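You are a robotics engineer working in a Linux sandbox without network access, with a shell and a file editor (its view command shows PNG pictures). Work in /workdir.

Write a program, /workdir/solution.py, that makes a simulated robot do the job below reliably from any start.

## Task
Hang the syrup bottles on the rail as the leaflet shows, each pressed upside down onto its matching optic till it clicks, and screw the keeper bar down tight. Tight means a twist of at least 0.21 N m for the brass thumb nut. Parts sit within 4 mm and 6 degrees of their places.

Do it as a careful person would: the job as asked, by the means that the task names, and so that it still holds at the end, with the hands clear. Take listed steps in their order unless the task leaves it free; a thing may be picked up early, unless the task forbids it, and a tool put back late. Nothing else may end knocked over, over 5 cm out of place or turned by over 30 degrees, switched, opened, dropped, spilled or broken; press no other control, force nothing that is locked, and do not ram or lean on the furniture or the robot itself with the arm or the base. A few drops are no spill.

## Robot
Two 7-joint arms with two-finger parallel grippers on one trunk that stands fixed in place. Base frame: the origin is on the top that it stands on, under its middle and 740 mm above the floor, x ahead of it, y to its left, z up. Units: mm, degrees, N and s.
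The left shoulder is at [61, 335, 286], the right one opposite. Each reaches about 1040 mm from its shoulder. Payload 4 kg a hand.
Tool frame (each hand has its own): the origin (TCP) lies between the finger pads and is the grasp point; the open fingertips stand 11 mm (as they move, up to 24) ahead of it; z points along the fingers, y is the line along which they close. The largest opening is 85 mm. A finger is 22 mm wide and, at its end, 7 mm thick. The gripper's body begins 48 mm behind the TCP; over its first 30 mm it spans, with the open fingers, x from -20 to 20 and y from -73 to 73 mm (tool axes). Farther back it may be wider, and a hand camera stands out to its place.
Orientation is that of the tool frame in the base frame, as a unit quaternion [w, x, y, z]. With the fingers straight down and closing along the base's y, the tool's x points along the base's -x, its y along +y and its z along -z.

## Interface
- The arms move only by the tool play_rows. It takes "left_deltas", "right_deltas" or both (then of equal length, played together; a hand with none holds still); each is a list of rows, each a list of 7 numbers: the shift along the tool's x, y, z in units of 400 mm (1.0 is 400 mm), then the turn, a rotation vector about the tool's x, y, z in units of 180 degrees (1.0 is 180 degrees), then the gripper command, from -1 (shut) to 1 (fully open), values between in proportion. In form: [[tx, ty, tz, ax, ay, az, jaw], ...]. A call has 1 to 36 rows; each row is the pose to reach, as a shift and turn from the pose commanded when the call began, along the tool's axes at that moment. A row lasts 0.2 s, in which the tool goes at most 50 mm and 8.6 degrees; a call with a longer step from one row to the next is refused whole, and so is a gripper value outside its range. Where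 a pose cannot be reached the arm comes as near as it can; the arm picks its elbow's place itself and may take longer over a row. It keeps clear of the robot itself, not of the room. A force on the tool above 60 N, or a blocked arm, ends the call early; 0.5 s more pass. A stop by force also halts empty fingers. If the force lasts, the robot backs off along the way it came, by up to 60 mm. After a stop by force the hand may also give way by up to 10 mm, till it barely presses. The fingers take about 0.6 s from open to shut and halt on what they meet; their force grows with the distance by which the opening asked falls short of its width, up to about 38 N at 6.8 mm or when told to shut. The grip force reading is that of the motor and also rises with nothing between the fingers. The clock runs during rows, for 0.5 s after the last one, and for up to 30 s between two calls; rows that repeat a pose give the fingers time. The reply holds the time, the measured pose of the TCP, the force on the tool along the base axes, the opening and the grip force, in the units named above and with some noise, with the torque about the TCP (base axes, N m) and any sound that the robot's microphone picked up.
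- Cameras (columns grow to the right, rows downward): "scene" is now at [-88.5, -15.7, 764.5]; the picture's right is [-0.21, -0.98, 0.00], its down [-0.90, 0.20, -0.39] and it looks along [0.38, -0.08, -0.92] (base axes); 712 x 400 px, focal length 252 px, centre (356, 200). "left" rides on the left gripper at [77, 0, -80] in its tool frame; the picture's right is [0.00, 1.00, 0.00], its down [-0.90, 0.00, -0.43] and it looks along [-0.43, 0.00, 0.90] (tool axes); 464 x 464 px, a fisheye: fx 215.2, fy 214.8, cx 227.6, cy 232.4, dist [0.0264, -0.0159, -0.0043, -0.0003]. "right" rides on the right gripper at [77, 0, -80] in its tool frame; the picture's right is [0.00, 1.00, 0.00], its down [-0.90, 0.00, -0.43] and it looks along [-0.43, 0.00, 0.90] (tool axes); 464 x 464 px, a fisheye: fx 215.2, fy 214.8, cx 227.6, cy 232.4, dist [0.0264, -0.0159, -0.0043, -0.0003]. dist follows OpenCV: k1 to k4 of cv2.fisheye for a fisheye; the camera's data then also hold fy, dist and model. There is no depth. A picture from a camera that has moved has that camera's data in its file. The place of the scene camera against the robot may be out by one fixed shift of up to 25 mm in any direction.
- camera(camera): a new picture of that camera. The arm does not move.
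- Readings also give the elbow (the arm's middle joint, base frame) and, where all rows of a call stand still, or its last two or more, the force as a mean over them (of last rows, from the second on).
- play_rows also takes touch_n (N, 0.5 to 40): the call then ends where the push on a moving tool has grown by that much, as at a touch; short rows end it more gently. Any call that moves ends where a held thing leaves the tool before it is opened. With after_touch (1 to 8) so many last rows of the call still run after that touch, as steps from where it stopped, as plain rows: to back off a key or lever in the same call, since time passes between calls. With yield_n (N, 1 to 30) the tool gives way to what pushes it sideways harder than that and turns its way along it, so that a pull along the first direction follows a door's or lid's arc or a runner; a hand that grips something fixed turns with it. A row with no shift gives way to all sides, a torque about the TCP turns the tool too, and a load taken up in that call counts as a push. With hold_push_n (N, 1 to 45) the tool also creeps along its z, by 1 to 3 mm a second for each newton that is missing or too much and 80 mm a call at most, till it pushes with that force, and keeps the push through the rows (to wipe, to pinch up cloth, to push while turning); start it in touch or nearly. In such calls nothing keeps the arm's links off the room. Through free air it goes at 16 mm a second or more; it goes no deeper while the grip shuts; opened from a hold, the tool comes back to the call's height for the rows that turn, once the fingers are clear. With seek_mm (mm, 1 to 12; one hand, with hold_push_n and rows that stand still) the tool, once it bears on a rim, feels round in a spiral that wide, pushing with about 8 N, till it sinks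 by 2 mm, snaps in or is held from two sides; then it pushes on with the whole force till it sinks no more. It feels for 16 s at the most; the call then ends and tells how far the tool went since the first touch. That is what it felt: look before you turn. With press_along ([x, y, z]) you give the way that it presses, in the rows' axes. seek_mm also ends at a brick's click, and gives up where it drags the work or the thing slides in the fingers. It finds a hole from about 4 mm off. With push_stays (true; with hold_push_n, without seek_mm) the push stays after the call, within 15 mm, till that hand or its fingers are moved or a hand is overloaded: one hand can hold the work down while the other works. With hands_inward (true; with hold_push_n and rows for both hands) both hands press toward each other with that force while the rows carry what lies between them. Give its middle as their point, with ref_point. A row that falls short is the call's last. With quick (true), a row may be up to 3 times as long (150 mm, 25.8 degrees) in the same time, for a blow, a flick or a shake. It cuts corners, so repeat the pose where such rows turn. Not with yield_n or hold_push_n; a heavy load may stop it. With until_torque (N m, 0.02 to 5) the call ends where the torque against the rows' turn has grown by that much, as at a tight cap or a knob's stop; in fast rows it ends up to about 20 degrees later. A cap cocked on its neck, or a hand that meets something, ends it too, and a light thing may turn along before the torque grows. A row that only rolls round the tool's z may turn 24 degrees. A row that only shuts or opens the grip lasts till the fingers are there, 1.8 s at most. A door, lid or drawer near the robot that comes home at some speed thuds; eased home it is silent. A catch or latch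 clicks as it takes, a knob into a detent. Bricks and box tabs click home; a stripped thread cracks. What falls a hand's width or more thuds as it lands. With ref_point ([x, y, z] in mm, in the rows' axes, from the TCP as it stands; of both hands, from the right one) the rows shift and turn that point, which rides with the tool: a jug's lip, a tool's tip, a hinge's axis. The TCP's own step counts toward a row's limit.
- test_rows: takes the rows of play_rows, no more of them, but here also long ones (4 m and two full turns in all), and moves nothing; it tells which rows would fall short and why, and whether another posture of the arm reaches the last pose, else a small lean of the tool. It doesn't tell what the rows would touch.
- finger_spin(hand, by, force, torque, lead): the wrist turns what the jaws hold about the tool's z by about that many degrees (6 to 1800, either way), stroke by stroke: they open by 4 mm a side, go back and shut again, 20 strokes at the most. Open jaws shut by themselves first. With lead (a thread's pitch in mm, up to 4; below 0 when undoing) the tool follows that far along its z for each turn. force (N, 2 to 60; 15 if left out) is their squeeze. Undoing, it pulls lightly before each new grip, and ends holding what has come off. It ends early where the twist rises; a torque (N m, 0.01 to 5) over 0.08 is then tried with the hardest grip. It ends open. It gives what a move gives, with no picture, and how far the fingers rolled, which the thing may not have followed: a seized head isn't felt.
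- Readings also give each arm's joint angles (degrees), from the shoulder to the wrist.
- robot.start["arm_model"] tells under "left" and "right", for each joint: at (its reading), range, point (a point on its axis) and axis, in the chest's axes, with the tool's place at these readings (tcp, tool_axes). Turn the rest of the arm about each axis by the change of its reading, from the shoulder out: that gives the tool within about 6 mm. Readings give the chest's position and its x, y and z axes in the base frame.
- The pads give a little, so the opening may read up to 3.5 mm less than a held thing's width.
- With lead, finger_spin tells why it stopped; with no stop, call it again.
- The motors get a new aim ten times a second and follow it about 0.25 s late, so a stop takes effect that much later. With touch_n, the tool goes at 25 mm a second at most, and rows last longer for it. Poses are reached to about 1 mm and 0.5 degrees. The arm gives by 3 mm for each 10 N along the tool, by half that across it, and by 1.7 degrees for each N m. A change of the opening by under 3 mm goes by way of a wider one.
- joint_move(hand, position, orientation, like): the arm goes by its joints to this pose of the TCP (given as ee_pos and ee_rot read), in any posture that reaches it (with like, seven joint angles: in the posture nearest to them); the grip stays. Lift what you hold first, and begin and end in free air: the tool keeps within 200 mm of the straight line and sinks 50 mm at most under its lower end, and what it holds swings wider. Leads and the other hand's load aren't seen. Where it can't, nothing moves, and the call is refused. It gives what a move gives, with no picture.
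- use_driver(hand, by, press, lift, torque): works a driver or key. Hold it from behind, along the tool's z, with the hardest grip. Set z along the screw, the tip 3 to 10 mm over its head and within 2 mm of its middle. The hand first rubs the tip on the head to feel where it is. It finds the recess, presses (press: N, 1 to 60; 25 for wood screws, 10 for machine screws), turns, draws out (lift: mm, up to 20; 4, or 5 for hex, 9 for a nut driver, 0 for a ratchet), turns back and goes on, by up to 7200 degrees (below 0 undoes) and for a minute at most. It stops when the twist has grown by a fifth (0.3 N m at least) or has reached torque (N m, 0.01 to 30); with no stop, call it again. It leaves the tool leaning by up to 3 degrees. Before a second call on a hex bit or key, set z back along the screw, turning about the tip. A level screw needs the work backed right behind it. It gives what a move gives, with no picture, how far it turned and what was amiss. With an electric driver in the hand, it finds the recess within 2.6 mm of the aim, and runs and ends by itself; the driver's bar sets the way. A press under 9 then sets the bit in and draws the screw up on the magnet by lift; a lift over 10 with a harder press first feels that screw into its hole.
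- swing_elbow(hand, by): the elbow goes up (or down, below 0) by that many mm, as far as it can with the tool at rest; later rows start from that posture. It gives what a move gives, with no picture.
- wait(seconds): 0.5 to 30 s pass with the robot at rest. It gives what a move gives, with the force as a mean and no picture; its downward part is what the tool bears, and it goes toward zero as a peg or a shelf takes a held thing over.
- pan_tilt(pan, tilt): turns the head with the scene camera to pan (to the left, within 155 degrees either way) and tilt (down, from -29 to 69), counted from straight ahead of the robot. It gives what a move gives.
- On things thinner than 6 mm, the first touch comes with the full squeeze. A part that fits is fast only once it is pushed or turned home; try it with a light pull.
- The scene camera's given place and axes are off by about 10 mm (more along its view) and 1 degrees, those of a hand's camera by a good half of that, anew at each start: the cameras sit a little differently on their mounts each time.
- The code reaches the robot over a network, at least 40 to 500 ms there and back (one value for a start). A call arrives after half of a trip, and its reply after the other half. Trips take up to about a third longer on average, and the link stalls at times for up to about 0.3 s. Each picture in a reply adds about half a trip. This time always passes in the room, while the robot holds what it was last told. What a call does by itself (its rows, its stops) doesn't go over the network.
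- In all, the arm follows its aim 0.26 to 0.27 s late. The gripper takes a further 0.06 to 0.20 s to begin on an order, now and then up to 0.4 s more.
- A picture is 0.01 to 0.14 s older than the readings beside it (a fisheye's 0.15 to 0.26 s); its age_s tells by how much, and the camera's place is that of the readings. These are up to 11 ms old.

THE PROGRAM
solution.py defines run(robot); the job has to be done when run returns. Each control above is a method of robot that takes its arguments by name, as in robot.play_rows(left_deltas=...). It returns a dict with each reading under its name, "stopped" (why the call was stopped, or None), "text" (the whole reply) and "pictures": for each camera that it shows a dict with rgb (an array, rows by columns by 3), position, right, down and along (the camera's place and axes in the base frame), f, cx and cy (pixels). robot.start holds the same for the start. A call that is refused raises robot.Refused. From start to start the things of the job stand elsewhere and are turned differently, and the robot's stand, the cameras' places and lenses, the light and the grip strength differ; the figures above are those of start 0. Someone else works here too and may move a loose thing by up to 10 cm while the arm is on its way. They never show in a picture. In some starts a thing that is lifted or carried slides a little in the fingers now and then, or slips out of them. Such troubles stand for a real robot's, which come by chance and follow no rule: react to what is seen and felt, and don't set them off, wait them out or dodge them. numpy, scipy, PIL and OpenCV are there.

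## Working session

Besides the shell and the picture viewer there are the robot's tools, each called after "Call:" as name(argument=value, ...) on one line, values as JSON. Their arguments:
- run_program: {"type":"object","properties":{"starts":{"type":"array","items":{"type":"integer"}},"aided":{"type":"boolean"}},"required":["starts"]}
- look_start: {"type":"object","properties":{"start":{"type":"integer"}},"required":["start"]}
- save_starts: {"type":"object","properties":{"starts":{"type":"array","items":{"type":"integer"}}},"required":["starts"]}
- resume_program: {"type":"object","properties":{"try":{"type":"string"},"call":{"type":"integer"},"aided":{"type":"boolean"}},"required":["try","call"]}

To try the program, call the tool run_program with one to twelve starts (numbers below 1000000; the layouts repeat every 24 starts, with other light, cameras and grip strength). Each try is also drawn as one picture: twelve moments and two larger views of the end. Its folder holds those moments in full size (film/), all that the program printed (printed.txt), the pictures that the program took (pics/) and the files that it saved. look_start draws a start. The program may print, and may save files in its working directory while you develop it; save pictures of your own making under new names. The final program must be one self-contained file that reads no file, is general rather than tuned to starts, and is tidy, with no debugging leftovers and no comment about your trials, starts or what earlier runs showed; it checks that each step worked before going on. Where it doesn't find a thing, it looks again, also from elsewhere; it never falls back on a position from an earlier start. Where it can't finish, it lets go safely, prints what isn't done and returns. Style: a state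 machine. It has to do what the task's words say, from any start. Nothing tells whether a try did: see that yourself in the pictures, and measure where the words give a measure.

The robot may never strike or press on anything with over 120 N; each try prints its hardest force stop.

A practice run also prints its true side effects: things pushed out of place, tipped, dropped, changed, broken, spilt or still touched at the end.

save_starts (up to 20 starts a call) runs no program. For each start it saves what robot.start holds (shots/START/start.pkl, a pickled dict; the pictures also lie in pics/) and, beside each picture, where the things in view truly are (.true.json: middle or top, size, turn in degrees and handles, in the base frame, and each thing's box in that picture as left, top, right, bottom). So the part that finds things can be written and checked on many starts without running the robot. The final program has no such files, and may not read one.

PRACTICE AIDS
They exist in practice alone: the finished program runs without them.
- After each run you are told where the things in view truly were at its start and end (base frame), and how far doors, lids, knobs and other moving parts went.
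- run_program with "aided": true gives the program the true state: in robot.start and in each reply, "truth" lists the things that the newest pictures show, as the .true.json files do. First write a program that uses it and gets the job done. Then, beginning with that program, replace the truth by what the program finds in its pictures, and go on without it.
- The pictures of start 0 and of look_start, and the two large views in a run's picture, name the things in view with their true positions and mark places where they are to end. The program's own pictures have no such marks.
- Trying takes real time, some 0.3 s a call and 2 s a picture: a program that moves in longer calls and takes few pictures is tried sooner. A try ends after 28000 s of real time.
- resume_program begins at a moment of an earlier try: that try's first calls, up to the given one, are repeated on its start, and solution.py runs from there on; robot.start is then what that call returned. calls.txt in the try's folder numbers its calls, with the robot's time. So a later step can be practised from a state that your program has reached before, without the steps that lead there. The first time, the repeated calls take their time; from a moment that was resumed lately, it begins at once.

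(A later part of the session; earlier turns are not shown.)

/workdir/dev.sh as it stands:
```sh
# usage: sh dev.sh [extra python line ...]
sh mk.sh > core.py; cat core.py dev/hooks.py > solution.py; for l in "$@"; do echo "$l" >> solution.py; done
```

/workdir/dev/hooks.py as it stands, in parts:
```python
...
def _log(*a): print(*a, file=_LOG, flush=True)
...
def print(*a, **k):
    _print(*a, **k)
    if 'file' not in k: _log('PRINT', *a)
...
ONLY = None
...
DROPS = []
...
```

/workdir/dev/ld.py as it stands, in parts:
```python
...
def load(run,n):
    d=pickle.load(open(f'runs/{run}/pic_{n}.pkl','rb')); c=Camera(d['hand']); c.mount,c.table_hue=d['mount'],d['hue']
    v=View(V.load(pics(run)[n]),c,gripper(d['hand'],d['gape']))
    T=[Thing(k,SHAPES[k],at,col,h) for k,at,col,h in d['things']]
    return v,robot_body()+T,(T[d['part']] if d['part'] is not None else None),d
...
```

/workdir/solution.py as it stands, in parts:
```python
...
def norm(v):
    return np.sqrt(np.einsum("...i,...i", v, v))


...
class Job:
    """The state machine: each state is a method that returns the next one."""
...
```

```bash
cd /workdir; cat >> dev/hooks.py <<'EOF'
CONFIG = []
_init = Job.__init__
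def _init2(self, robot):
    p = np.r_[robot.start['left_ee_pos'], robot.start['right_ee_pos']]
    for q, c in CONFIG:
        if norm(p - q) < 3: globals().update(c); _log('config', c)
    _init(self, robot)
Job.__init__ = _init2
EOF
cat > dev/cfg.py <<'EOF'
# usage: python -m dev.cfg "4: dict(ONLY=E, DROPS=['nut']), ..."
import pickle,sys
E=("sleeve","bar","nut"); C=eval('{'+sys.argv[1]+'}'); out=[]
for s,c in C.items():
    d=pickle.load(open(f'shots/{s}/start.pkl','rb')); out.append((list(d['left_ee_pos'])+list(d['right_ee_pos']),c))
print('CONFIG =',out)
EOF
sh dev.sh "$(python -m dev.cfg "4: dict(ONLY=E, DROPS=['nut']), 9: dict(ONLY=E, DROPS=['sleeve']), 22: dict(ONLY=E, DROPS=['bar']), 0: dict(STOP='bottle', DROPS=['bracket','optic']), 12: dict(STOP='bottle', DROPS=['bracket','optic']), 13: dict(STOP='sleeve', DROPS=['bottle']), 16: dict(STOP='sleeve', DROPS=['bottle']), 15: dict(ONLY=E, DROPS=['sleeve','nut','nut'])")"; tail -1 solution.py | cut -c1-400; python -c "import solution"; export OMP_NUM_THREADS=1 OPENBLAS_NUM_THREADS=1; cat dev/s6.py | head -30; free -m
```

```text
CONFIG = [([369.7, -71.0, 379.8, 362.6, -449.3, 382.8], {'ONLY': ('sleeve', 'bar', 'nut'), 'DROPS': ['nut']}), ([459.9, -10.0, 373.9, 171.7, -661.8, 373.9], {'ONLY': ('sleeve', 'bar', 'nut'), 'DROPS': ['sleeve']}), ([337.0, 167.4, 397.9, 331.7, -177.4, 455.7], {'ONLY': ('sleeve', 'bar', 'nut'), 'DROPS': ['bar']}), ([344.9, 150.2, 411.7, 361.4, -104.6, 381.6], {'STOP': 'bottle', 'DROPS': ['bracket'
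# survey calibration against the reference mounts
from dev.ld import *
import sys,core,resource
def survey(run,full=True):
    K=cams(); N=sorted(pics(run))[:6]
    VS=[View(V.load(f'runs/{run}/pics/000_{h}.png') if os.path.exists(f'runs/{run}/pics/000_{h}.png') else None,K[h],gripper(h,85.3)) for h in HANDS] if os.path.exists(f'runs/{run}/pics/000_left.png') else []
    for n in N:
        v,T,p,d=load(run,n); v.camera=K[v.hand]; VS.append(v)
    for h in HANDS: rough_calibration(next(v for v in VS if v.hand==h))
    rough={h:K[h].mount.copy() for h in K}
    v,T,p,d=load(run,sorted(pics(run))[6]); stand=next(t for t in T if t.kind=='stand')
    calibrate(VS,[stand],robot_body())
    calibrate(VS,[stand]+[t for t in T if t.kind in('bottle','optic','bracket','nut','sleeve')],T)
    return K,VS,T,stand
if __name__=='__main__':
    D=[]
    for f in sorted(glob.glob('dev/scenes/ref_*.pkl')):
        run=f[15:-4]; C,sa=pickle.load(open(f,'rb')); K,VS,T,stand=survey(run)
        for h in HANDS:
            dm=untwist(inverse(K[h].mount)@C[h][0]); x=np.r_[MOUNT[:3,:3]@dm[:3],MOUNT[:3,:3]@dm[3:]]; D.append(x); print(run,h,x,len(VS))
        print('   stand',(stand.at-sa)[:2,3],'%.2f'%(yaw_of(stand.at)-yaw_of(sa)),stand.at[:2,3],flush=True)
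    print(np.mean(D,0),np.std(D,0),resource.getrusage(0).ru_maxrss/1e3)
               total        used        free      shared  buff/cache   available
Mem:            3991         360        3439          13         414        3631
Swap:              0           0           0
```

Call:
run_program(starts=[4,9,22,0,12,13,16,15], aided=true)

```text
start 4: the program ran to its end; ended at 385 s after 181 calls; force stops 0; side effects: none; picture: runs/022_start4/film.png
truly, at the start (base frame, mm): rail bracket middle [348.0, -428.0, 21.0], turned -131.0 degrees; red optic middle [278.0, -355.0, 52.0], turned 9.0 degrees; rail bracket middle [367.0, -353.0, 21.0], turned -109.0 degrees; yellow optic middle [151.0, -597.0, 52.0], turned -100.0 degrees; rail bracket middle [240.0, -28.0, 21.0], turned -130.0 degrees; green optic middle [167.0, -370.0, 52.0], turned 72.0 degrees; spacer sleeve middle [266.0, 57.0, 23.0], turned -52.0 degrees; spacer sleeve middle [46.0, 233.0, 23.0], turned 46.0 degrees; keeper bar middle [390.0, -85.0, 11.0], turned 90.0 degrees; red syrup bottle middle [279.0, 297.0, 75.0], turned -112.0 degrees; yellow syrup bottle middle [334.0, 190.0, 75.0], turned -78.0 degrees; green syrup bottle middle [25.0, 157.0, 75.0], turned -111.0 degrees; brass thumb nut middle [294.0, -120.0, 9.0], turned 21.0 degrees; brass thumb nut middle [260.0, 207.0, 9.0], turned -100.0 degrees
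truly, at the end (base frame, mm): rail bracket middle [348.0, -428.0, 21.0], turned -131.0 degrees; red optic middle [281.0, -352.0, 52.0], turned 10.0 degrees; rail bracket middle [367.0, -353.0, 21.0], turned -109.0 degrees; yellow optic middle [151.0, -597.0, 52.0], turned -100.0 degrees; rail bracket middle [240.0, -28.0, 21.0], turned -130.0 degrees; green optic middle [161.0, -375.0, 52.0], turned 66.0 degrees; spacer sleeve middle [150.0, -245.0, 231.0], turned -142.0 degrees; spacer sleeve middle [151.0, 65.0, 231.0], turned 67.0 degrees; keeper bar middle [285.0, -422.0, 10.0], turned 139.0 degrees; red syrup bottle middle [279.0, 297.0, 75.0], turned -112.0 degrees; yellow syrup bottle middle [334.0, 190.0, 75.0], turned -78.0 degrees; green syrup bottle middle [25.0, 157.0, 75.0], turned -111.0 degrees; brass thumb nut middle [294.0, -120.0, 9.0], turned 21.0 degrees; brass thumb nut middle [260.0, 207.0, 9.0], turned -100.0 degrees; leaflet middle [-98.0, -405.0, 133.0], turned 90.0 degrees
Trouble: the bar did not go home.
Trouble: the bar has slid in the fingers.
Trouble: no hand can bring the bar to its place.
Not done: bar, right nut, left nut.

start 9: the program ran to its end; ended at 448 s after 156 calls; force stops 0; side effects: hang spacer1 on the floor; picture: runs/022_start9/film.png
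truly, at the start (base frame, mm): rail bracket middle [220.0, -499.0, 21.0], turned 19.0 degrees; red optic middle [357.0, -569.0, 52.0], turned -170.0 degrees; rail bracket middle [435.0, -508.0, 21.0], turned 137.0 degrees; yellow optic middle [221.0, -587.0, 52.0], turned -178.0 degrees; rail bracket middle [306.0, -183.0, 21.0], turned 43.0 degrees; green optic middle [403.0, -690.0, 52.0], turned 50.0 degrees; spacer sleeve middle [96.0, -49.0, 23.0], turned -178.0 degrees; spacer sleeve middle [266.0, 104.0, 23.0], turned -59.0 degrees; keeper bar middle [364.0, -338.0, 12.0], turned 87.0 degrees; red syrup bottle middle [374.0, 139.0, 75.0], turned -117.0 degrees; yellow syrup bottle middle [372.0, 0.0, 75.0], turned -56.0 degrees; green syrup bottle middle [311.0, -91.0, 75.0], turned -61.0 degrees; brass thumb nut middle [276.0, -324.0, 9.0], turned 165.0 degrees; brass thumb nut middle [273.0, 24.0, 9.0], turned 113.0 degrees; leaflet middle [19.0, -638.0, 133.0], turned 109.0 degrees
truly, at the end (base frame, mm): rail bracket middle [220.0, -499.0, 21.0], turned 19.0 degrees; red optic middle [357.0, -569.0, 52.0], turned -170.0 degrees; rail bracket middle [435.0, -508.0, 21.0], turned 137.0 degrees; yellow optic middle [221.0, -587.0, 52.0], turned -178.0 degrees; rail bracket middle [306.0, -183.0, 21.0], turned 43.0 degrees; green optic middle [403.0, -690.0, 52.0], turned 50.0 degrees; spacer sleeve middle [96.0, -49.0, 23.0], turned -178.0 degrees; spacer sleeve middle [234.0, 301.0, -730.0], turned -120.0 degrees; keeper bar middle [364.0, -338.0, 12.0], turned 87.0 degrees; red syrup bottle middle [374.0, 139.0, 75.0], turned -117.0 degrees; yellow syrup bottle middle [372.0, 0.0, 75.0], turned -56.0 degrees; green syrup bottle middle [311.0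, -91.0, 75.0], turned -61.0 degrees; brass thumb nut middle [276.0, -324.0, 9.0], turned 165.0 degrees; brass thumb nut middle [273.0, 24.0, 9.0], turned 113.0 degrees; leaflet middle [19.0, -638.0, 133.0], turned 109.0 degrees
Trouble: test drop.
The sleeve has left the fingers.
Trouble: the sleeve was not found.
Not done: right sleeve, left sleeve, bar, right nut, left nut.

start 22: the program ran to its end; ended at 235 s after 122 calls; force stops 0; side effects: none; picture: runs/022_start22/film.png
truly, at the start (base frame, mm): rail bracket middle [376.0, -438.0, 21.0], turned -56.0 degrees; red optic middle [267.0, -434.0, 52.0], turned 164.0 degrees; rail bracket middle [140.0, -395.0, 21.0], turned 42.0 degrees; yellow optic middle [340.0, -332.0, 52.0], turned -67.0 degrees; rail bracket middle [316.0, 72.0, 21.0], turned 171.0 degrees; green optic middle [290.0, -229.0, 52.0], turned -103.0 degrees; spacer sleeve middle [187.0, 322.0, 23.0], turned 49.0 degrees; spacer sleeve middle [409.0, 206.0, 23.0], turned 86.0 degrees; keeper bar middle [440.0, 4.0, 11.0], turned 90.0 degrees; red syrup bottle middle [379.0, 348.0, 75.0], turned -57.0 degrees; yellow syrup bottle middle [335.0, 246.0, 75.0], turned -74.0 degrees; green syrup bottle middle [147.0, 221.0, 75.0], turned -99.0 degrees; brass thumb nut middle [290.0, 131.0, 9.0], turned -150.0 degrees; brass thumb nut middle [57.0, 208.0, 9.0], turned -135.0 degrees
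truly, at the end (base frame, mm): rail bracket middle [376.0, -438.0, 21.0], turned -56.0 degrees; red optic middle [267.0, -434.0, 52.0], turned 164.0 degrees; rail bracket middle [140.0, -395.0, 21.0], turned 42.0 degrees; yellow optic middle [340.0, -332.0, 52.0], turned -67.0 degrees; rail bracket middle [316.0, 72.0, 21.0], turned 171.0 degrees; green optic middle [290.0, -229.0, 52.0], turned -103.0 degrees; spacer sleeve middle [201.0, 115.0, 231.0], turned 49.0 degrees; spacer sleeve middle [200.0, -195.0, 231.0], turned -6.0 degrees; keeper bar middle [254.0, -22.0, 4.0], turned 90.0 degrees; red syrup bottle middle [379.0, 348.0, 75.0], turned -57.0 degrees; yellow syrup bottle middle [335.0, 246.0, 75.0], turned -74.0 degrees; green syrup bottle middle [147.0, 221.0, 75.0], turned -99.0 degrees; brass thumb nut middle [290.0, 131.0, 9.0], turned -150.0 degrees; brass thumb nut middle [57.0, 208.0, 9.0], turned -135.0 degrees; leaflet middle [-113.0, -397.0, 133.0], turned 89.0 degrees
Trouble: the sleeve has slid in the fingers.
Trouble: test drop.
The bar has left the fingers.
Trouble: no hand can bring the bar to its place.
Not done: bar, right nut, left nut.

start 0: the program ran to its end; ended at 592 s after 203 calls; force stops 0; side effects: none; picture: runs/022_start0/film.png
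truly, at the start (base frame, mm): rail bracket middle [246.0, -11.0, 21.0], turned 49.0 degrees; red optic middle [61.0, -439.0, 52.0], turned -72.0 degrees; rail bracket middle [359.0, -473.0, 21.0], turned -17.0 degrees; yellow optic middle [238.0, -279.0, 52.0], turned -122.0 degrees; rail bracket middle [11.0, -229.0, 21.0], turned -31.0 degrees; green optic middle [297.0, -400.0, 52.0], turned -175.0 degrees; spacer sleeve middle [396.0, 17.0, 23.0], turned -89.0 degrees; spacer sleeve middle [298.0, 242.0, 23.0], turned -108.0 degrees; keeper bar middle [339.0, -95.0, 16.0], turned 92.0 degrees; red syrup bottle middle [197.0, 312.0, 75.0], turned -127.0 degrees; yellow syrup bottle middle [240.0, 95.0, 75.0], turned -71.0 degrees; green syrup bottle middle [216.0, 202.0, 75.0], turned -112.0 degrees; brass thumb nut middle [21.0, 151.0, 9.0], turned 150.0 degrees; brass thumb nut middle [234.0, -138.0, 9.0], turned 43.0 degrees
truly, at the end (base frame, mm): rail bracket middle [135.0, -128.0, 25.0], turned -7.0 degrees; red optic middle [61.0, -439.0, 52.0], turned -72.0 degrees; rail bracket middle [107.0, -3.0, 67.0], turned 90.0 degrees; yellow optic middle [238.0, -279.0, 52.0], turned -122.0 degrees; rail bracket middle [107.0, -90.0, 67.0], turned 90.0 degrees; green optic middle [297.0, -400.0, 52.0], turned -175.0 degrees; spacer sleeve middle [396.0, 17.0, 23.0], turned -89.0 degrees; spacer sleeve middle [298.0, 242.0, 23.0], turned -108.0 degrees; keeper bar middle [339.0, -95.0, 16.0], turned 92.0 degrees; red syrup bottle middle [197.0, 312.0, 75.0], turned -127.0 degrees; yellow syrup bottle middle [240.0, 95.0, 75.0], turned -71.0 degrees; green syrup bottle middle [216.0, 202.0, 75.0], turned -112.0 degrees; brass thumb nut middle [21.0,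 151.0, 9.0], turned 150.0 degrees; brass thumb nut middle [234.0, -138.0, 9.0], turned 43.0 degrees; leaflet middle [-129.0, -462.0, 133.0], turned 91.0 degrees
Trouble: test drop.
The bracket has left the fingers.
Trouble: the fingers did not close on the bracket.
Trouble: the fingers did not close on the bracket.
Trouble: no hand can bring the right bracket to its place.
Not done: right bracket, green optic, yellow optic, red optic, green bottle, yellow bottle, red bottle, right sleeve, left sleeve, bar, right nut, left nut.

start 12: the program ran to its end; ended at 1034 s after 341 calls; force stops 0; side effects: hang optic red on the floor; picture: runs/022_start12/film.png
truly, at the start (base frame, mm): rail bracket middle [363.0, -426.0, 21.0], turned -90.0 degrees; red optic middle [354.0, -646.0, 52.0], turned -89.0 degrees; rail bracket middle [335.0, -218.0, 21.0], turned -121.0 degrees; yellow optic middle [161.0, -559.0, 52.0], turned 166.0 degrees; rail bracket middle [290.0, -303.0, 21.0], turned -39.0 degrees; green optic middle [376.0, -537.0, 52.0], turned -136.0 degrees; spacer sleeve middle [350.0, -43.0, 23.0], turned 138.0 degrees; spacer sleeve middle [176.0, 100.0, 23.0], turned 125.0 degrees; keeper bar middle [424.0, -237.0, 16.0], turned 90.0 degrees; red syrup bottle middle [390.0, 118.0, 75.0], turned -90.0 degrees; yellow syrup bottle middle [297.0, 69.0, 75.0], turned -74.0 degrees; green syrup bottle middle [189.0, -6.0, 75.0], turned -96.0 degrees; brass thumb nut middle [323.0, -113.0, 9.0], turned -38.0 degrees; brass thumb nut middle [40.0, 132.0, 9.0], turned 173.0 degrees
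truly, at the end (base frame, mm): rail bracket middle [157.0, -329.0, 67.0], turned 90.0 degrees; rail bracket middle [157.0, -239.0, 67.0], turned 90.0 degrees; yellow optic middle [161.0, -559.0, 52.0], turned 166.0 degrees; rail bracket middle [157.0, -152.0, 67.0], turned 90.0 degrees; green optic middle [376.0, -537.0, 52.0], turned -136.0 degrees; spacer sleeve middle [350.0, -43.0, 23.0], turned 138.0 degrees; spacer sleeve middle [176.0, 100.0, 23.0], turned 125.0 degrees; keeper bar middle [424.0, -237.0, 16.0], turned 90.0 degrees; red syrup bottle middle [390.0, 118.0, 75.0], turned -90.0 degrees; yellow syrup bottle middle [297.0, 69.0, 75.0], turned -74.0 degrees; green syrup bottle middle [189.0, -6.0, 75.0], turned -96.0 degrees; brass thumb nut middle [323.0, -113.0, 9.0], turned -38.0 degrees; brass thumb nut middle [40.0, 132.0, 9.0], turned 173.0 degrees; leaflet middle [-81.0, -626.0, 133.0], turned 78.0 degrees
Trouble: test drop.
The bracket has left the fingers.
Trouble: the bracket has slid in the fingers.
The bracket is not where it was.
Trouble: test drop.
The red optic has left the fingers.
Trouble: the red optic was not found.
Not done: green optic, yellow optic, red optic, green bottle, yellow bottle, red bottle, right sleeve, left sleeve, bar, right nut, left nut.

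start 13: the program ran to its end; ended at 1251 s after 499 calls; force stops 0; side effects: none; picture: runs/022_start13/film.png
truly, at the start (base frame, mm): rail bracket middle [210.0, -506.0, 21.0], turned 75.0 degrees; red optic middle [183.0, -736.0, 52.0], turned -151.0 degrees; rail bracket middle [291.0, -52.0, 21.0], turned -29.0 degrees; yellow optic middle [308.0, -487.0, 52.0], turned 13.0 degrees; rail bracket middle [303.0, -276.0, 21.0], turned -38.0 degrees; green optic middle [390.0, -563.0, 52.0], turned -133.0 degrees; spacer sleeve middle [279.0, -122.0, 23.0], turned 169.0 degrees; spacer sleeve middle [450.0, -187.0, 23.0], turned 33.0 degrees; keeper bar middle [400.0, -240.0, 16.0], turned 90.0 degrees; red syrup bottle middle [306.0, 131.0, 75.0], turned -115.0 degrees; yellow syrup bottle middle [279.0, 19.0, 75.0], turned -82.0 degrees; green syrup bottle middle [179.0, 30.0, 75.0], turned -94.0 degrees; brass thumb nut middle [348.0, 14.0, 9.0], turned 72.0 degrees; brass thumb nut middle [76.0, -126.0, 9.0], turned 12.0 degrees
truly, at the end (base frame, mm): rail bracket middle [157.0, -152.0, 67.0], turned 90.0 degrees; red optic middle [193.0, -327.0, 72.0], turned 90.0 degrees; rail bracket middle [157.0, -327.0, 67.0], turned 90.0 degrees; yellow optic middle [193.0, -240.0, 72.0], turned 90.0 degrees; rail bracket middle [157.0, -240.0, 67.0], turned 90.0 degrees; green optic middle [193.0, -152.0, 72.0], turned 90.0 degrees; spacer sleeve middle [279.0, -122.0, 23.0], turned 169.0 degrees; spacer sleeve middle [450.0, -187.0, 23.0], turned 33.0 degrees; keeper bar middle [405.0, -244.0, 16.0], turned 91.0 degrees; red syrup bottle middle [356.0, -268.0, 25.0], turned -10.0 degrees; yellow syrup bottle middle [207.0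, -240.0, 175.0], turned 90.0 degrees; green syrup bottle middle [207.0, -152.0, 175.0], turned 90.0 degrees; brass thumb nut middle [348.0, 14.0, 9.0], turned 72.0 degrees; brass thumb nut middle [76.0, -126.0, 9.0], turned 12.0 degrees; leaflet middle [-43.0, -624.0, 133.0], turned 85.0 degrees
Trouble: test drop.
The red bottle has left the fingers.
Trouble: no hand can bring the red bottle to its place.
Not done: red bottle, right sleeve, left sleeve, bar, right nut, left nut.

start 16: the program ran to its end; ended at 1546 s after 605 calls; force stops 0; side effects: none; picture: runs/022_start16/film.png
truly, at the start (base frame, mm): rail bracket middle [245.0, -696.0, 21.0], turned 99.0 degrees; red optic middle [399.0, -633.0, 52.0], turned -146.0 degrees; rail bracket middle [268.0, -499.0, 21.0], turned 42.0 degrees; yellow optic middle [182.0, -544.0, 52.0], turned 18.0 degrees; rail bracket middle [347.0, -337.0, 21.0], turned -80.0 degrees; green optic middle [340.0, -530.0, 52.0], turned -178.0 degrees; spacer sleeve middle [361.0, -244.0, 23.0], turned 95.0 degrees; spacer sleeve middle [290.0, -254.0, 23.0], turned -39.0 degrees; keeper bar middle [420.0, -271.0, 16.0], turned 86.0 degrees; red syrup bottle middle [316.0, 96.0, 75.0], turned -106.0 degrees; yellow syrup bottle middle [359.0, -13.0, 75.0], turned -94.0 degrees; green syrup bottle middle [144.0, 54.0, 75.0], turned -90.0 degrees; brass thumb nut middle [249.0, -6.0, 9.0], turned -47.0 degrees; brass thumb nut middle [306.0, -103.0, 9.0], turned 63.0 degrees
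truly, at the end (base frame, mm): rail bracket middle [157.0, -328.0, 67.0], turned 90.0 degrees; red optic middle [193.0, -328.0, 72.0], turned 90.0 degrees; rail bracket middle [157.0, -153.0, 67.0], turned 90.0 degrees; yellow optic middle [193.0, -241.0, 72.0], turned 90.0 degrees; rail bracket middle [157.0, -241.0, 67.0], turned 90.0 degrees; green optic middle [193.0, -153.0, 72.0], turned 90.0 degrees; spacer sleeve middle [361.0, -244.0, 23.0], turned 95.0 degrees; spacer sleeve middle [290.0, -254.0, 23.0], turned -39.0 degrees; keeper bar middle [420.0, -271.0, 16.0], turned 86.0 degrees; red syrup bottle middle [207.0, -328.0, 175.0], turned 91.0 degrees; yellow syrup bottle middle [207.0, -241.0, 175.0], turned 92.0 degrees; green syrup bottle middle [207.0, -153.0, 175.0], turned 90.0 degrees; brass thumb nut middle [249.0, -6.0, 9.0], turned -47.0 degrees; brass thumb nut middle [306.0, -103.0, 9.0], turned 63.0 degrees; leaflet middle [-37.0, -621.0, 133.0], turned 88.0 degrees
Trouble: the fingers did not close on the bracket.
The bracket is not where it was.
Trouble: test drop.
The red bottle has left the fingers.

start 15: the program ran to its end; ended at 1757 s after 667 calls; force stops 0; side effects: none; picture: runs/022_start15/film.png
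truly, at the start (base frame, mm): rail bracket middle [238.0, -604.0, 21.0], turned -165.0 degrees; red optic middle [385.0, -657.0, 52.0], turned -103.0 degrees; rail bracket middle [322.0, -237.0, 21.0], turned 79.0 degrees; yellow optic middle [248.0, -521.0, 52.0], turned -34.0 degrees; rail bracket middle [53.0, -449.0, 21.0], turned -17.0 degrees; green optic middle [333.0, -370.0, 52.0], turned 41.0 degrees; spacer sleeve middle [209.0, 133.0, 23.0], turned -33.0 degrees; spacer sleeve middle [273.0, 162.0, 23.0], turned 160.0 degrees; keeper bar middle [417.0, -245.0, 16.0], turned 90.0 degrees; red syrup bottle middle [289.0, 27.0, 75.0], turned -78.0 degrees; yellow syrup bottle middle [328.0, -53.0, 75.0], turned -113.0 degrees; green syrup bottle middle [104.0, 54.0, 75.0], turned -59.0 degrees; brass thumb nut middle [62.0, -110.0, 9.0], turned -157.0 degrees; brass thumb nut middle [311.0, -146.0, 9.0], turned 80.0 degrees
truly, at the end (base frame, mm): rail bracket middle [238.0, -604.0, 21.0], turned -165.0 degrees; red optic middle [385.0, -657.0, 52.0], turned -103.0 degrees; rail bracket middle [310.0, -235.0, 21.0], turned 71.0 degrees; yellow optic middle [248.0, -521.0, 52.0], turned -34.0 degrees; rail bracket middle [53.0, -449.0, 21.0], turned -17.0 degrees; green optic middle [354.0, -357.0, 52.0], turned 16.0 degrees; spacer sleeve middle [201.0, -85.0, 231.0], turned 54.0 degrees; spacer sleeve middle [201.0, -396.0, 231.0], turned 160.0 degrees; keeper bar middle [200.0, -241.0, 258.0], turned 90.0 degrees; red syrup bottle middle [289.0, 27.0, 75.0], turned -78.0 degrees; yellow syrup bottle middle [328.0, -53.0, 75.0], turned -113.0 degrees; green syrup bottle middle [104.0, 54.0, 75.0], turned -59.0 degrees; brass thumb nut middle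 [62.0, -110.0, 9.0], turned -157.0 degrees; brass thumb nut middle [326.0, -367.0, 14.0], turned -31.0 degrees; leaflet middle [-100.0, -629.0, 133.0], turned 93.0 degrees
Trouble: test drop.
The sleeve has left the fingers.
Trouble: test drop.
The nut has left the fingers.
The nut is not where it was.
Trouble: test drop.
The nut has left the fingers.
Trouble: the fingers did not close on the nut.
The nut is not where it was.
Trouble: the nut was not found.
Not done: right nut, left nut.
```

```bash
cd /workdir; ./lg 022_start4 0 400 210 | grep -v "label" | tail -62
```

```text
 #113 {touch_n: 10} pos [151.5 65.3 318.8] F [0.6 0. -0.8] w 20.9 
 #114 {touch_n: 4} pos [150.2 65.2 273.8] F [-0.7 -1.1 -0.6] w 20.9 | 17 : TOUCH |
press #114 t=249
 #115 {push: 10} pos [150.4 65.1 251.1] F [-3.2 -4.3 9.8] w 20.9 
 proud 0.3 off [-0.9 0.] tool [-0.8 -0.5 -0.3]
 #119 pic right ([151.0, 65.0, 231.0], 67.0, 0, [209.0, 254.0])
 seated 0.64
approach #119 t=257 bar left None z [0. 0. -10.]
 #128 pic left ([390.0, -85.0, 11.0], 90.0, 30, [0.0, 22.0])
 follow_part bar 0.79 change [0.7 -0.4 -2.5 -0.2 -16.3 -0.1]
approach #128 t=277 bar right bar z [-0. -0. -10.]
 #135 pic right ([390.0, -85.0, 11.0], 90.0, 30, [0.0, 22.0])
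 follow_part bar 0.78 change [-0.7 0.2 0.3 -0. 0. -0.]
 #137 {touch_n: 5} pos [388.4 -128.3 25.8] F [0.1 -0.1 -0.9] w 51.9 
carry #139 t=300
 #144 pic right ([151.0, -90.0, 307.0], 90.0, 32, [295.0, 319.0])
 sight: move [-0.1 0.9 -44.3] seat off [0. 0. 0.] in hand [1.2 0. -0.2 -0. 0.3 -0.] home [151.2 -132.5 277.5]
 #145 {touch_n: 10} pos [151.1 -133. 307.1] F [-0.3 -0.5 -2.1] w 29.7 
 #147 pic right ([151.0, -90.0, 293.0], 90.0, 32, [280.0, 305.0])
 sight: move [0.1 0.8 -29.8] seat off [0. -0. 0.] in hand [1.4 0. -0.3 -0. 0.5 -0.] home [151.2 -132.3 277.5]
 #148 {touch_n: 10} pos [151.4 -132. 304.4] F [0.5 0. -2.2] w 29.7 
 #149 {touch_n: 10} pos [150.5 -131.4 303.2] F [0.3 0.8 -2.8] w 29.7 
 #150 {touch_n: 10} pos [151.1 -133. 302.4] F [-0.6 -0.6 -2.9] w 29.7 
 #151 {touch_n: 10} pos [151.5 -132.6 300.6] F [0.3 0.4 -1.4] w 29.7 
 #152 {touch_n: 10} pos [151.8 -131.8 300.2] F [0.1 0. -2.5] w 29.7 
 #153 {touch_n: 10} pos [151.2 -132.4 300.5] F [-0.1 -0.3 -2.6] w 29.7 
 #154 {touch_n: 10} pos [151.2 -132.3 300.6] F [-0.1 0.6 -2.1] w 29.7 
 #155 {touch_n: 4} pos [151.8 -131.9 296.6] F [0.5 0.2 -3.2] w 29.2 | 4 : TOUCH |
 #156 {push: 8, seek_mm: 4} pos [157.8 -133.1 284.8] F [0.4 -1.1 -1.6] w 8.1 | 10 : SANK | went [5.4, -0.2, -5.6]
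 proud 7.3 off [6.6 -0.8] tool [0.7 -6.6 -7.3]
press #156 t=324
 #157 {push: 8} pos [158.6 -132.3 284.7] F [-1. 0.7 3.4] w 8.1 
 proud 7.2 off [7.4 -0.] tool [-0.1 -7.4 -7.2]
 #158 {push: 8} pos [158.7 -132.2 284.7] F [0.4 0.1 5.] w 8.1 
 proud 7.2 off [7.5 0.1] tool [-0.2 -7.5 -7.2]
 #159 {push: 8} pos [158.4 -132.3 284.7] F [-0.7 -1. 6.4] w 8.1 
 proud 7.2 off [7.2 -0.] tool [-0.1 -7.2 -7.2]
 #160 {touch_n: 25} pos [158. -132.3 317.1] F [0.1 -0.3 -3.] w 8.1 
PRINT Trouble: the bar did not go home.
recover #160 t=339
retry #160 t=339
 #162 pic right ([158.0, -89.0, 301.0], 90.0, 89, [285.0, 317.0])
 find_held bar 0.33 [-79.1 0. 135.7] z [-7.8 -0. -6.3]
PRINT Trouble: the bar has slid in the fingers.
recover #162 t=340
retry #162 t=340
 #164 pic right ([158.0, -89.0, 301.0], 90.0, 89, [285.0, 317.0])
 find_held bar 0.27 [-12.5 0. 27.1] z [10. -0. -0.1]
carry #164 t=343
 #172 pic right ([250.0, -242.0, 214.0], 122.0, 90, [41.0, 387.0])
 find_held bar 0.27 [-13.3 0. 38.8] z [10. -0. 0.]
 #173 {touch_n: 10} pos [261.4 -262.5 249.4] F [0.9 -0.1 -2.1] w 8.1 
 #174 {touch_n: 3} pos [261.9 -262.8 218.1] F [-0.2 -0.1 0.2] w 8.1 | 10 : TOUCH |
 #178 pic right ([286.0, -304.0, 156.0], 120.0, 90, [0.0, 312.0])
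 follow_part bar 0.46 change [1.7 -7.9 0.4 0.2 -1.1 -159.7]
 find bar 0.40 [225.1 -206.9 15.9] z [-0. 0. 10.]
search #178 t=376
PRINT Trouble: no hand can bring the bar to its place.
recover #178 t=376
search #178 t=376
finish #178 t=376
PRINT Not done: bar, right nut, left nut.
```

View /workdir/runs/022_start4/film.png

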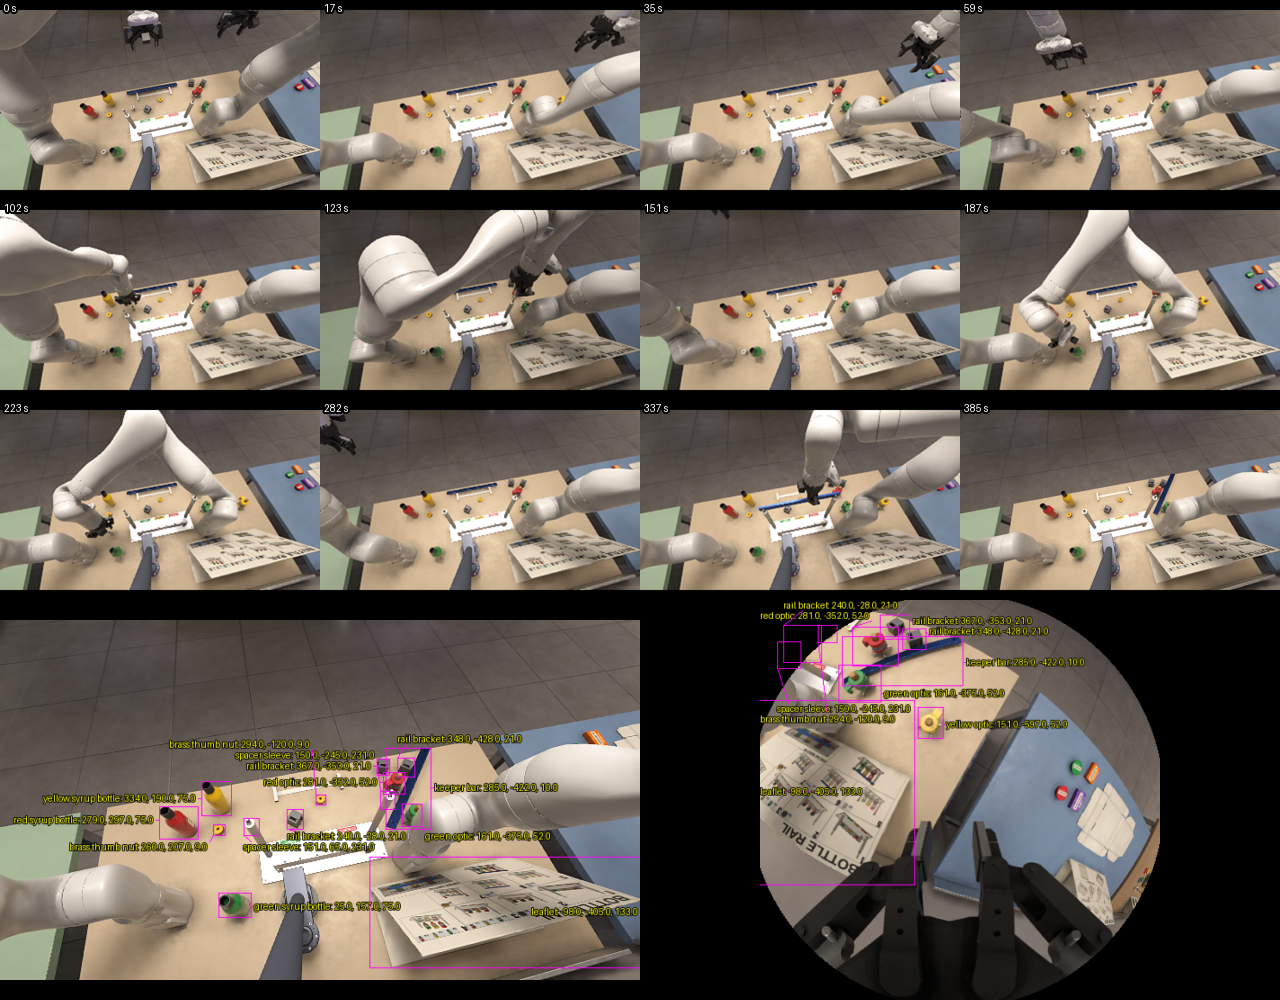

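```bash
cd /workdir; sed -i 's/(release|grasp|inspect|align|insert|reach|settle|choose|set_down) /(release|grasp|inspect|align|insert|reach|settle|choose|set_down|press|recover|search) |   #\\d+ play_rows .{1,3}touch_n.: 10.*None /' lg; grep -h "find bar" runs/022*/log.txt | head -0; for s in 4 9 22 0 12 13 16 15; do grep -m1 "find bar" runs/022_start$s/log.txt; done; echo; ./lg 022_start22 30 400 200 | grep -v "label" | tail -52
```

```text
   find bar 0.57 [389.1 -85.6   8.8] z [ 2.8 -0.   9.6]
   find bar 0.85 [ 364.  -339.3    9.8] z [-3.   0.2  9.5]
   find bar 0.55 [437.1   2.9   9.2] z [ 2.6 -0.   9.7]
   find bar 0.72 [339.4 -95.8  14.5] z [ 0. -0. 10.]
   find bar 0.68 [ 423.8 -237.1   14.2] z [ 0.  0. 10.]
   find bar 0.82 [ 400.4 -240.7   15.1] z [ 0. -0. 10.]
   find bar 0.74 [ 421.4 -271.5   14.9] z [ 0.  0. 10.]
   find bar 0.77 [ 416.7 -244.7   15.4] z [ 0.  0. 10.]

 #36 pic left ([409.0, 206.0, 23.0], 86.0, 0, [0.0, 45.0])
 follow_part sleeve 0.73 change [-0.3 -0.1 -0. -0. 0. 0.]
 #38 {touch_n: 5} pos [408.3 206.8 42.5] F [0.6 0.1 0.6] w 44.0 
carry #40 t=97
 #45 pic left ([200.0, -196.0, 310.0], -6.0, 2, [287.0, 333.0])
PRINT Trouble: the sleeve has slid in the fingers.
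retry #45 t=104
 #47 pic left ([200.0, -196.0, 310.0], -6.0, 2, [287.0, 333.0])
carry #47 t=106
 #50 pic left ([201.0, -195.0, 317.0], -6.0, 2, [294.0, 340.0])
 sight: move [-0.1 0.6 -87.7] seat off [0. 0. 0.] in hand [0. 0. 0.2 -0. 0.1 0.] home [201.9 -194. 258.2]
 #53 pic left ([202.0, -194.0, 305.0], -6.0, 2, [282.0, 327.0])
 sight: move [-0.7 -0.1 -75.4] seat off [0. 0. 0.] in hand [0. 0. 0.2 -0. 0.1 0.] home [201.8 -194.2 258.1]
 #58 {touch_n: 4} pos [200.9 -194.6 260.4] F [-0.8 0.1 0.] w 20.8 | 25 : TOUCH |
 #59 {push: 10} pos [201. -194.8 260.3] F [-1.6 2.9 10.1] w 20.8 
 proud 2.2 off [-0.8 -0.6] tool [1. -0.2 -2.2]
 #63 pic left ([200.0, -195.0, 231.0], -6.0, 0, [209.0, 254.0])
 seated 0.71
approach #63 t=129 sleeve right left sleeve z [-1.3 2.2 -9.7]
 #71 pic right ([187.0, 322.0, 23.0], 49.0, 0, [0.0, 45.0])
 follow_part sleeve 0.79 change [-0.2 0.9 -0. 0. -0. -0.]
 #73 {touch_n: 5} pos [188.6 319.3 39.8] F [-0.1 -0.1 -0.8] w 43.6 
carry #75 t=158
 #79 pic right ([201.0, 114.0, 321.0], 49.0, 0, [299.0, 344.0])
 sight: move [-0.4 -0.4 -89.5] seat off [0. 0. 0.] in hand [0.4 0. -1.4 -0. 0.2 -0.] home [201.8 111.6 248.9]
 #82 pic right ([200.0, 115.0, 307.0], 49.0, 0, [284.0, 329.0])
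 sight: move [0.7 -0.6 -75.] seat off [0. 0. 0.] in hand [0.5 0. -1.3 -0. 0.1 -0.] home [201.9 111.7 248.7]
 #90 {touch_n: 4} pos [202.5 112.4 248.8] F [-2.5 0.2 0.6] w 20.9 | 26 : TOUCH |
 #91 {push: 10} pos [202.5 112.5 248.8] F [-2.1 -2.1 9.4] w 20.9 
 proud 0.1 off [0.6 0.8] tool [0.4 0.9 0.]
 #95 pic right ([201.0, 115.0, 231.0], 49.0, 0, [209.0, 254.0])
 seated 0.59
approach #95 t=186 bar right None z [-0. 0. -10.]
 #100 pic right ([440.0, 4.0, 11.0], 90.0, 30, [0.0, 22.0])
 follow_part bar 0.85 change [2.1 -0.1 -4.3 -0.2 -14.9 -0.2]
approach #100 t=193 bar right bar z [-0. 0. -10.]
 #103 pic right ([440.0, 4.0, 11.0], 90.0, 30, [0.0, 22.0])
 follow_part bar 0.82 change [0.4 0.1 -1.8 0.2 -0. -0.]
 #105 {touch_n: 5} pos [438.4 45.6 23.5] F [0. 1. 0.7] w 51.9 | 2 : TOUCH |
carry #107 t=203
 TEST DROP at [263.8 -34.2 316.9]
 #110 {} pos [264.8 3.5 346.1] F [-0.1 0.8 -0.6] w 19.6  heard: thud
PRINT Trouble: test drop.
PRINT The bar has left the fingers.
 #113 {touch_n: 8} pos [268.6 -9.5 406.4] F [-0.5 0.1 0.9] w 51.7 
 #117 pic right ([254.0, -22.0, 4.0], 90.0, 0, [0.0, 8.0])
 find bar 0.83 [254.2 -20.9 1.5] z [-0. 0.2 10.]
 #120 pic right ([254.0, -22.0, 4.0], 90.0, 0, [0.0, 8.0])
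 find bar 0.85 [254.5 -21.4 5.] z [-0. 0. 10.]
PRINT Trouble: no hand can bring the bar to its place.
finish #120 t=228
PRINT Not done: bar, right nut, left nut.
```

```bash
cd /workdir; ./lg 022_start0 30 400 200 | grep -v "label" | grep -A70 "TEST DROP" | cut -c1-170
```

```text
 TEST DROP at [144. -60.4 130.7]
 #44 {} pos [155.4 -57.5 147.4] F [-0.8 0.6 -0.2] w 46.2  heard: thud
PRINT Trouble: test drop.
PRINT The bracket has left the fingers.
 #47 {touch_n: 8} pos [152.1 -47.2 207.2] F [-0.7 -0.1 0.2] w 51.8 
 #52 pic right ([135.0, -128.0, 25.0], -7.0, 90, [8.0, 42.0])
 find bracket 0.44 [105. -1.4 78.6] z [0. 0. 10.]
 #59 pic right ([135.0, -128.0, 25.0], -7.0, 90, [8.0, 42.0])
 find bracket 0.44 [-26.7 552.6 18.1] z [7.4 6.7 -0.1]
 #66 pic left ([135.0, -128.0, 25.0], -7.0, 90, [8.0, 42.0])
 find bracket 0.41 [107.7 -177.4 84.9] z [-0. 0. 10.]
 #73 pic right ([135.0, -128.0, 25.0], -7.0, 90, [8.0, 42.0])
 find bracket 0.39 [107.4 -178.7 88.1] z [0. 0. 10.]
 #78 pic right ([11.0, -229.0, 21.0], -31.0, 0, [0.0, 42.0])
 find bracket 0.38 [107.8 -90. 78.9] z [0. 0. 10.]
 #87 pic left ([135.0, -128.0, 25.0], -7.0, 90, [8.0, 42.0])
 find bracket 0.34 [424.2 452.1 18.1] z [5.7 -8.2 0.]
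 #92 pic left ([135.0, -128.0, 25.0], -7.0, 90, [8.0, 42.0])
 find bracket 0.53 [92.6 -219.9 21.] z [0. 0. 10.]
 #98 pic left ([11.0, -229.0, 21.0], -31.0, 0, [0.0, 42.0])
 find bracket 0.49 [94.1 -219.6 21.] z [0. 0. 10.]
 #103 pic left ([11.0, -229.0, 21.0], -31.0, 0, [0.0, 42.0])
 find bracket 0.51 [94.1 -224.6 21.] z [0. 0. 10.]
 #106 pic left ([135.0, -128.0, 25.0], -7.0, 90, [8.0, 42.0])
 find bracket 0.51 [94.1 -224.6 21.] z [0. 0. 10.]
 #109 pic left ([135.0, -128.0, 25.0], -7.0, 90, [8.0, 42.0])
 find bracket 0.51 [94.1 -224.6 21.] z [0. 0. 10.]
 #112 pic left ([11.0, -229.0, 21.0], -31.0, 0, [0.0, 42.0])
 find bracket 0.53 [93.4 -217.1 21.] z [0. 0. 10.]
approach #112 t=344 bracket right left bracket z [-0. -0. -10.]
 #122 pic right ([359.0, -473.0, 21.0], -17.0, 0, [0.0, 42.0])
 follow_part bracket 0.85 change [-0.5 0.2 -0. -0. 0. -0.7]
 #124 {touch_n: 5} pos [356.1 -484.3 36.8] F [1. -0.2 -0.5] w 51.1 
carry #126 t=389
 #132 pic right ([107.0, -2.0, 124.0], 90.0, 0, [103.0, 145.0])
 sight: move [0.2 -0.3 -57.2] seat off [0. 0. -0.] in hand [-0.6 -0. -0.7 0. 0. 0.] home [119.5 -3. 82.9]
 #135 pic right ([107.0, -3.0, 110.0], 90.0, 0, [89.0, 132.0])
 sight: move [0.8 0.4 -43.5] seat off [0. 0. 0.] in hand [-0.7 -0. -0.7 0. 0.1 0.] home [119.8 -3.1 82.9]
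 #143 {touch_n: 4} pos [119.3 -3.1 87.7] F [-2.1 1.4 0.7] w 33.9 | 13 : TOUCH |
 #144 {push: 15} pos [119.3 -2.4 82.9] F [-3.6 -1.5 13.7] w 33.9 
 proud -0.0 off [-0.5 0.7] tool [-0.5 -0.7 0.]
 #148 pic right ([107.0, -3.0, 67.0], 90.0, 1, [46.0, 88.0])
 seated 0.79
approach #148 t=424 bracket left middle bracket z [-0. 1.7 -9.8]
 #160 pic left ([11.0, -229.0, 21.0], -31.0, 0, [0.0, 42.0])
 follow_part bracket 0.73 change [0.8 -0.1 -0. 0. 0. 1.6]
 #162 {touch_n: 5} pos [8.9 -228.5 39.] F [0.4 -0.3 0.2] w 54.5 
carry #164 t=460
 #168 pic left ([108.0, -90.0, 124.0], 89.0, 0, [103.0, 145.0])
 sight: move [-0.3 0. -57.3] seat off [0. 0. 0.] in hand [-0.4 -0. -0.5 -0. 0.2 0.] home [108.3 -91.3 85.1]
 #171 pic left ([108.0, -89.0, 110.0], 90.0, 0, [89.0, 131.0])
 sight: move [0.4 -0.2 -43.] seat off [0. 0. 0.] in hand [-0.4 -0. -0.6 -0. 0.2 0.] home [108.1 -91. 85.2]
 #176 {touch_n: 4} pos [107.3 -91.1 85.4] F [-1.9 0.3 0.9] w 37.0 | 15 : TOUCH |
 #177 {push: 15} pos [107.3 -91.6 85.2] F [-0.6 3. 13.3] w 37.0 
 proud -0.0 off [-0.8 -0.6] tool [0.6 0.8 -0.1]
 #181 pic left ([107.0, -90.0, 67.0], 90.0, 1, [46.0, 88.0])
 seated 0.84
approach #181 t=490 bracket left right bracket z [-0. -3.4 -9.4]
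 #186 pic left ([135.0, -128.0, 25.0], -7.0, 90, [8.0, 42.0])
 follow_part bracket 0.55 change [-1.3 2.7 0. 0. 0. 3.4]
 find bracket 0.54 [153.3 -231.1 21.] z [0. 0. 10.]
 #188 {touch_n: 5} pos [94.4 -208. 41.] F [-0.2 0.5 -0.3] w 55.0 | 2 : TOUCH |
PRINT Trouble: the fingers did not close on the bracket.
 #191 {touch_n: 8} pos [99.8 -188.4 98.] F [-0.3 0. 0.4] w 54.4 
approach #191 t=516 bracket left right bracket z [-0. -3.4 -9.4]
 #194 pic left ([135.0, -128.0, 25.0], -7.0, 90, [8.0, 42.0])
 follow_part bracket 0.57 change [-3.2 0.8 0. 0. 0. 7.6]
 find bracket 0.59 [155.5 -233.8 21.] z [0. 0. 10.]
 #196 {touch_n: 5} pos [92.2 -207.8 40.7] F [0.8 0.9 2.7] w 54.4 
PRINT Trouble: the fingers did not close on the bracket.
 #199 {touch_n: 8} pos [93.4 -187.6 96.] F [-0.4 0.1 0.1] w 54.0 
```

```bash
cd /workdir; F='grep -v "label\|touch_n: 10}\|sight:\|proud\|seated"'; echo == 12; ./lg 022_start12 30 400 200 | eval $F | grep -A48 "TEST DROP" | cut -c1-150 | head -75; echo == 13;  ./lg 022_start13 30 600 200 | eval $F | grep -A12 "TEST DROP" | cut -c1-150
```

```text
== 12
 TEST DROP at [207.1 -697.2 86.6]
PRINT Trouble: test drop.
PRINT The bracket has left the fingers.
 #77 {touch_n: 8} pos [138.6 -699.3 146.3] F [0.3 -0.3 0.] w 51.7 
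 #81 pic right ([146.0, -716.0, 18.0], -81.0, 90, [0.0, 37.0])
 find bracket 0.64 [146.3 -715.6 18.] z [-9.9 -1.6 0.1]
 #84 pic right ([146.0, -716.0, 18.0], -81.0, 90, [0.0, 37.0])
 find bracket 0.63 [146.5 -715.6 18.3] z [-9.9 -1.6 -0.1]
approach #84 t=212 bracket right None z [-7.2 0. -7.]
 #88 pic right ([146.0, -716.0, 18.0], -81.0, 90, [0.0, 37.0])
 follow_part bracket 0.50 change [-0. 0. 0.4 0.1 -0.3 -0.2]
 find bracket 0.46 [138.3 -714.1 21.] z [0. 0. 10.]
 #90 {touch_n: 5} pos [139. -717.7 24.7] F [0.1 0.4 -0.4] w 53.2 
carry #92 t=229
 #96 pic right ([140.0, -700.0, 66.0], -90.0, 1, [44.0, 87.0])
 find_held bracket 0.64 [-5.4 0. 8.9] z [8.1 0. 5.8]
PRINT Trouble: the bracket has slid in the fingers.
retry #96 t=239
 #98 pic right ([140.0, -700.0, 66.0], -90.0, 1, [44.0, 87.0])
carry #98 t=241
 #103 pic right ([204.0, -700.0, 65.0], 90.0, 10, [42.0, 89.0])
 #105 {touch_n: 3} pos [199.1 -700.9 31.7] F [0.6 -0.1 0.6] w 33.9 | 10 : TOUCH |
 #109 pic right ([205.0, -700.0, 21.0], 91.0, 0, [0.0, 42.0])
 follow_part bracket 0.45 change [1.1 0.5 -0.1 -0. -0.7 4.4]
 find bracket 0.72 [206. -699.2 21.] z [0. 0. 10.]
PRINT The bracket is not where it was.
 find bracket 0.77 [207.1 -699.4 21.] z [0. 0. 10.]
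 #115 pic right ([205.0, -700.0, 21.0], 91.0, 0, [0.0, 42.0])
 find bracket 0.77 [206.7 -699.3 21.] z [0. 0. 10.]
approach #115 t=279 bracket right right bracket z [-7.7 -0. -6.4]
 #119 pic right ([205.0, -700.0, 21.0], 91.0, 0, [0.0, 42.0])
 follow_part bracket 0.62 change [-0.8 -0.1 0. 0. 0. 0.2]
 #121 {touch_n: 5} pos [230.7 -700.9 36.1] F [0.6 -0.1 0.] w 51.0 
carry #123 t=296
 #129 pic right ([156.0, -329.0, 125.0], 90.0, 0, [103.0, 146.0])
 #132 pic right ([156.0, -329.0, 110.0], 90.0, 0, [89.0, 131.0])
 #140 {touch_n: 4} pos [183.3 -328.7 82.6] F [0.4 0.1 0.] w 34.0 | 15 : TOUCH |
 #141 {push: 15} pos [183.6 -328.8 82.] F [2.9 2.8 15.4] w 34.0 
 #145 pic right ([157.0, -329.0, 67.0], 90.0, 0, [46.0, 88.0])
approach #145 t=331 bracket left middle bracket z [-0. 0. -10.]
 #153 pic left ([335.0, -218.0, 21.0], -121.0, 0, [0.0, 42.0])
 follow_part bracket 0.75 change [-0.1 0.3 -0. 0. 0. -0.]
 #155 {touch_n: 5} pos [334.2 -218. 40.] F [0. 0. 0.8] w 54.1 
carry #157 t=356
 #162 pic left ([158.0, -240.0, 124.0], 90.0, 0, [102.0, 145.0])
 #165 pic left ([158.0, -239.0, 111.0], 90.0, 0, [89.0, 132.0])
 #171 {touch_n: 4} pos [157. -239.3 90.3] F [-1.9 -1.3 -1.2] w 36.9 | 14 : TOUCH |
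 #172 {push: 15} pos [157.3 -239.7 86.] F [-3.5 3.2 15.9] w 36.9 
 #176 pic left ([157.0, -239.0, 67.0], 90.0, 1, [46.0, 88.0])
--
 TEST DROP at [444.2 -680.1 91.7]
 #224 {} pos [433.2 -676.6 100.8] F [-0.7 -0.4 0.7] w 54.4  heard: thud
 #225 {} pos [433.2 -676.6 100.8] F [0.1 -0.1 0.] w 0.0  heard: thud, thud
PRINT Trouble: test drop.
PRINT The red optic has left the fingers.
 #227 {touch_n: 8} pos [398.4 -669.6 149.8] F [0.4 -0.1 0.2] w 59.3 
 #231 pic right ([376.0, -537.0, 52.0], -136.0, 0, [0.0, 103.0])
 find red optic 0.00 None
 #235 pic right ([376.0, -537.0, 52.0], -136.0, 0, [0.0, 103.0])
 find red optic 0.00 None
 #239 pic right ([376.0, -537.0, 52.0], -136.0, 0, [0.0, 103.0])
 find red optic 0.28 [241. -350. 26.5] z [0.8 10. -0.2]
 #243 pic right ([161.0, -559.0, 52.0], 166.0, 0, [0.0, 103.0])
 find red optic 0.28 [241. -350. 26.5] z [0.8 10. -0.2]
 #248 pic right ([161.0, -559.0, 52.0], 166.0, 0, [0.0, 103.0])
 find red optic 0.28 [1.4 -561.9 30.1] z [-1.1 -9.9 0.1]
 #253 pic right ([376.0, -537.0, 52.0], -136.0, 0, [0.0, 103.0])
 find red optic 0.52 [377.5 98.2 51.5] z [0. 0. 10.]
 #257 pic right ([376.0, -537.0, 52.0], -136.0, 0, [0.0, 103.0])
 find red optic 0.37 [391. 125. 29.9] z [-4. -9.2 -0.2]
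 #266 pic left ([376.0, -537.0, 52.0], -136.0, 0, [0.0, 103.0])
 find red optic 0.39 [393.3 124. 30.1] z [-5.9 -8.1 0.]
 #269 pic left ([376.0, -537.0, 52.0], -136.0, 0, [0.0, 103.0])
 find red optic 0.27 [383.2 117.6 51.5] z [0. 0. 10.]
 #275 pic left ([161.0, -559.0, 52.0], 166.0, 0, [0.0, 103.0])
== 13
 TEST DROP at [378.3 -168.9 200.4]
 #345 {} pos [385.9 -170.5 203.4] F [-0.4 -0.1 0.3] w 61.5  heard: thud, thud
PRINT Trouble: test drop.
PRINT The red bottle has left the fingers.
 #348 {touch_n: 8} pos [412.4 -117.3 202.2] F [0.3 0.1 0.5] w 73.3 
 #352 pic left ([279.0, 19.0, 75.0], -82.0, 180, [0.0, 150.0])
 find red bottle 0.67 [354.9 -267.9 24.2] z [1.9 9.8 0.]
 #356 pic left ([356.0, -268.0, 25.0], -10.0, 90, [-1.0, 52.0])
 find red bottle 0.75 [356.5 -267.6 25.] z [1.8 9.8 0.1]
 #360 pic left ([356.0, -268.0, 25.0], -10.0, 90, [-1.0, 52.0])
 find red bottle 0.75 [356.4 -267.4 25.] z [1.8 9.8 0.1]
approach #360 t=767 yellow bottle left None z [0. 0. -10.]
 #366 pic left ([279.0, 19.0, 75.0], -82.0, 180, [0.0, 150.0])
```

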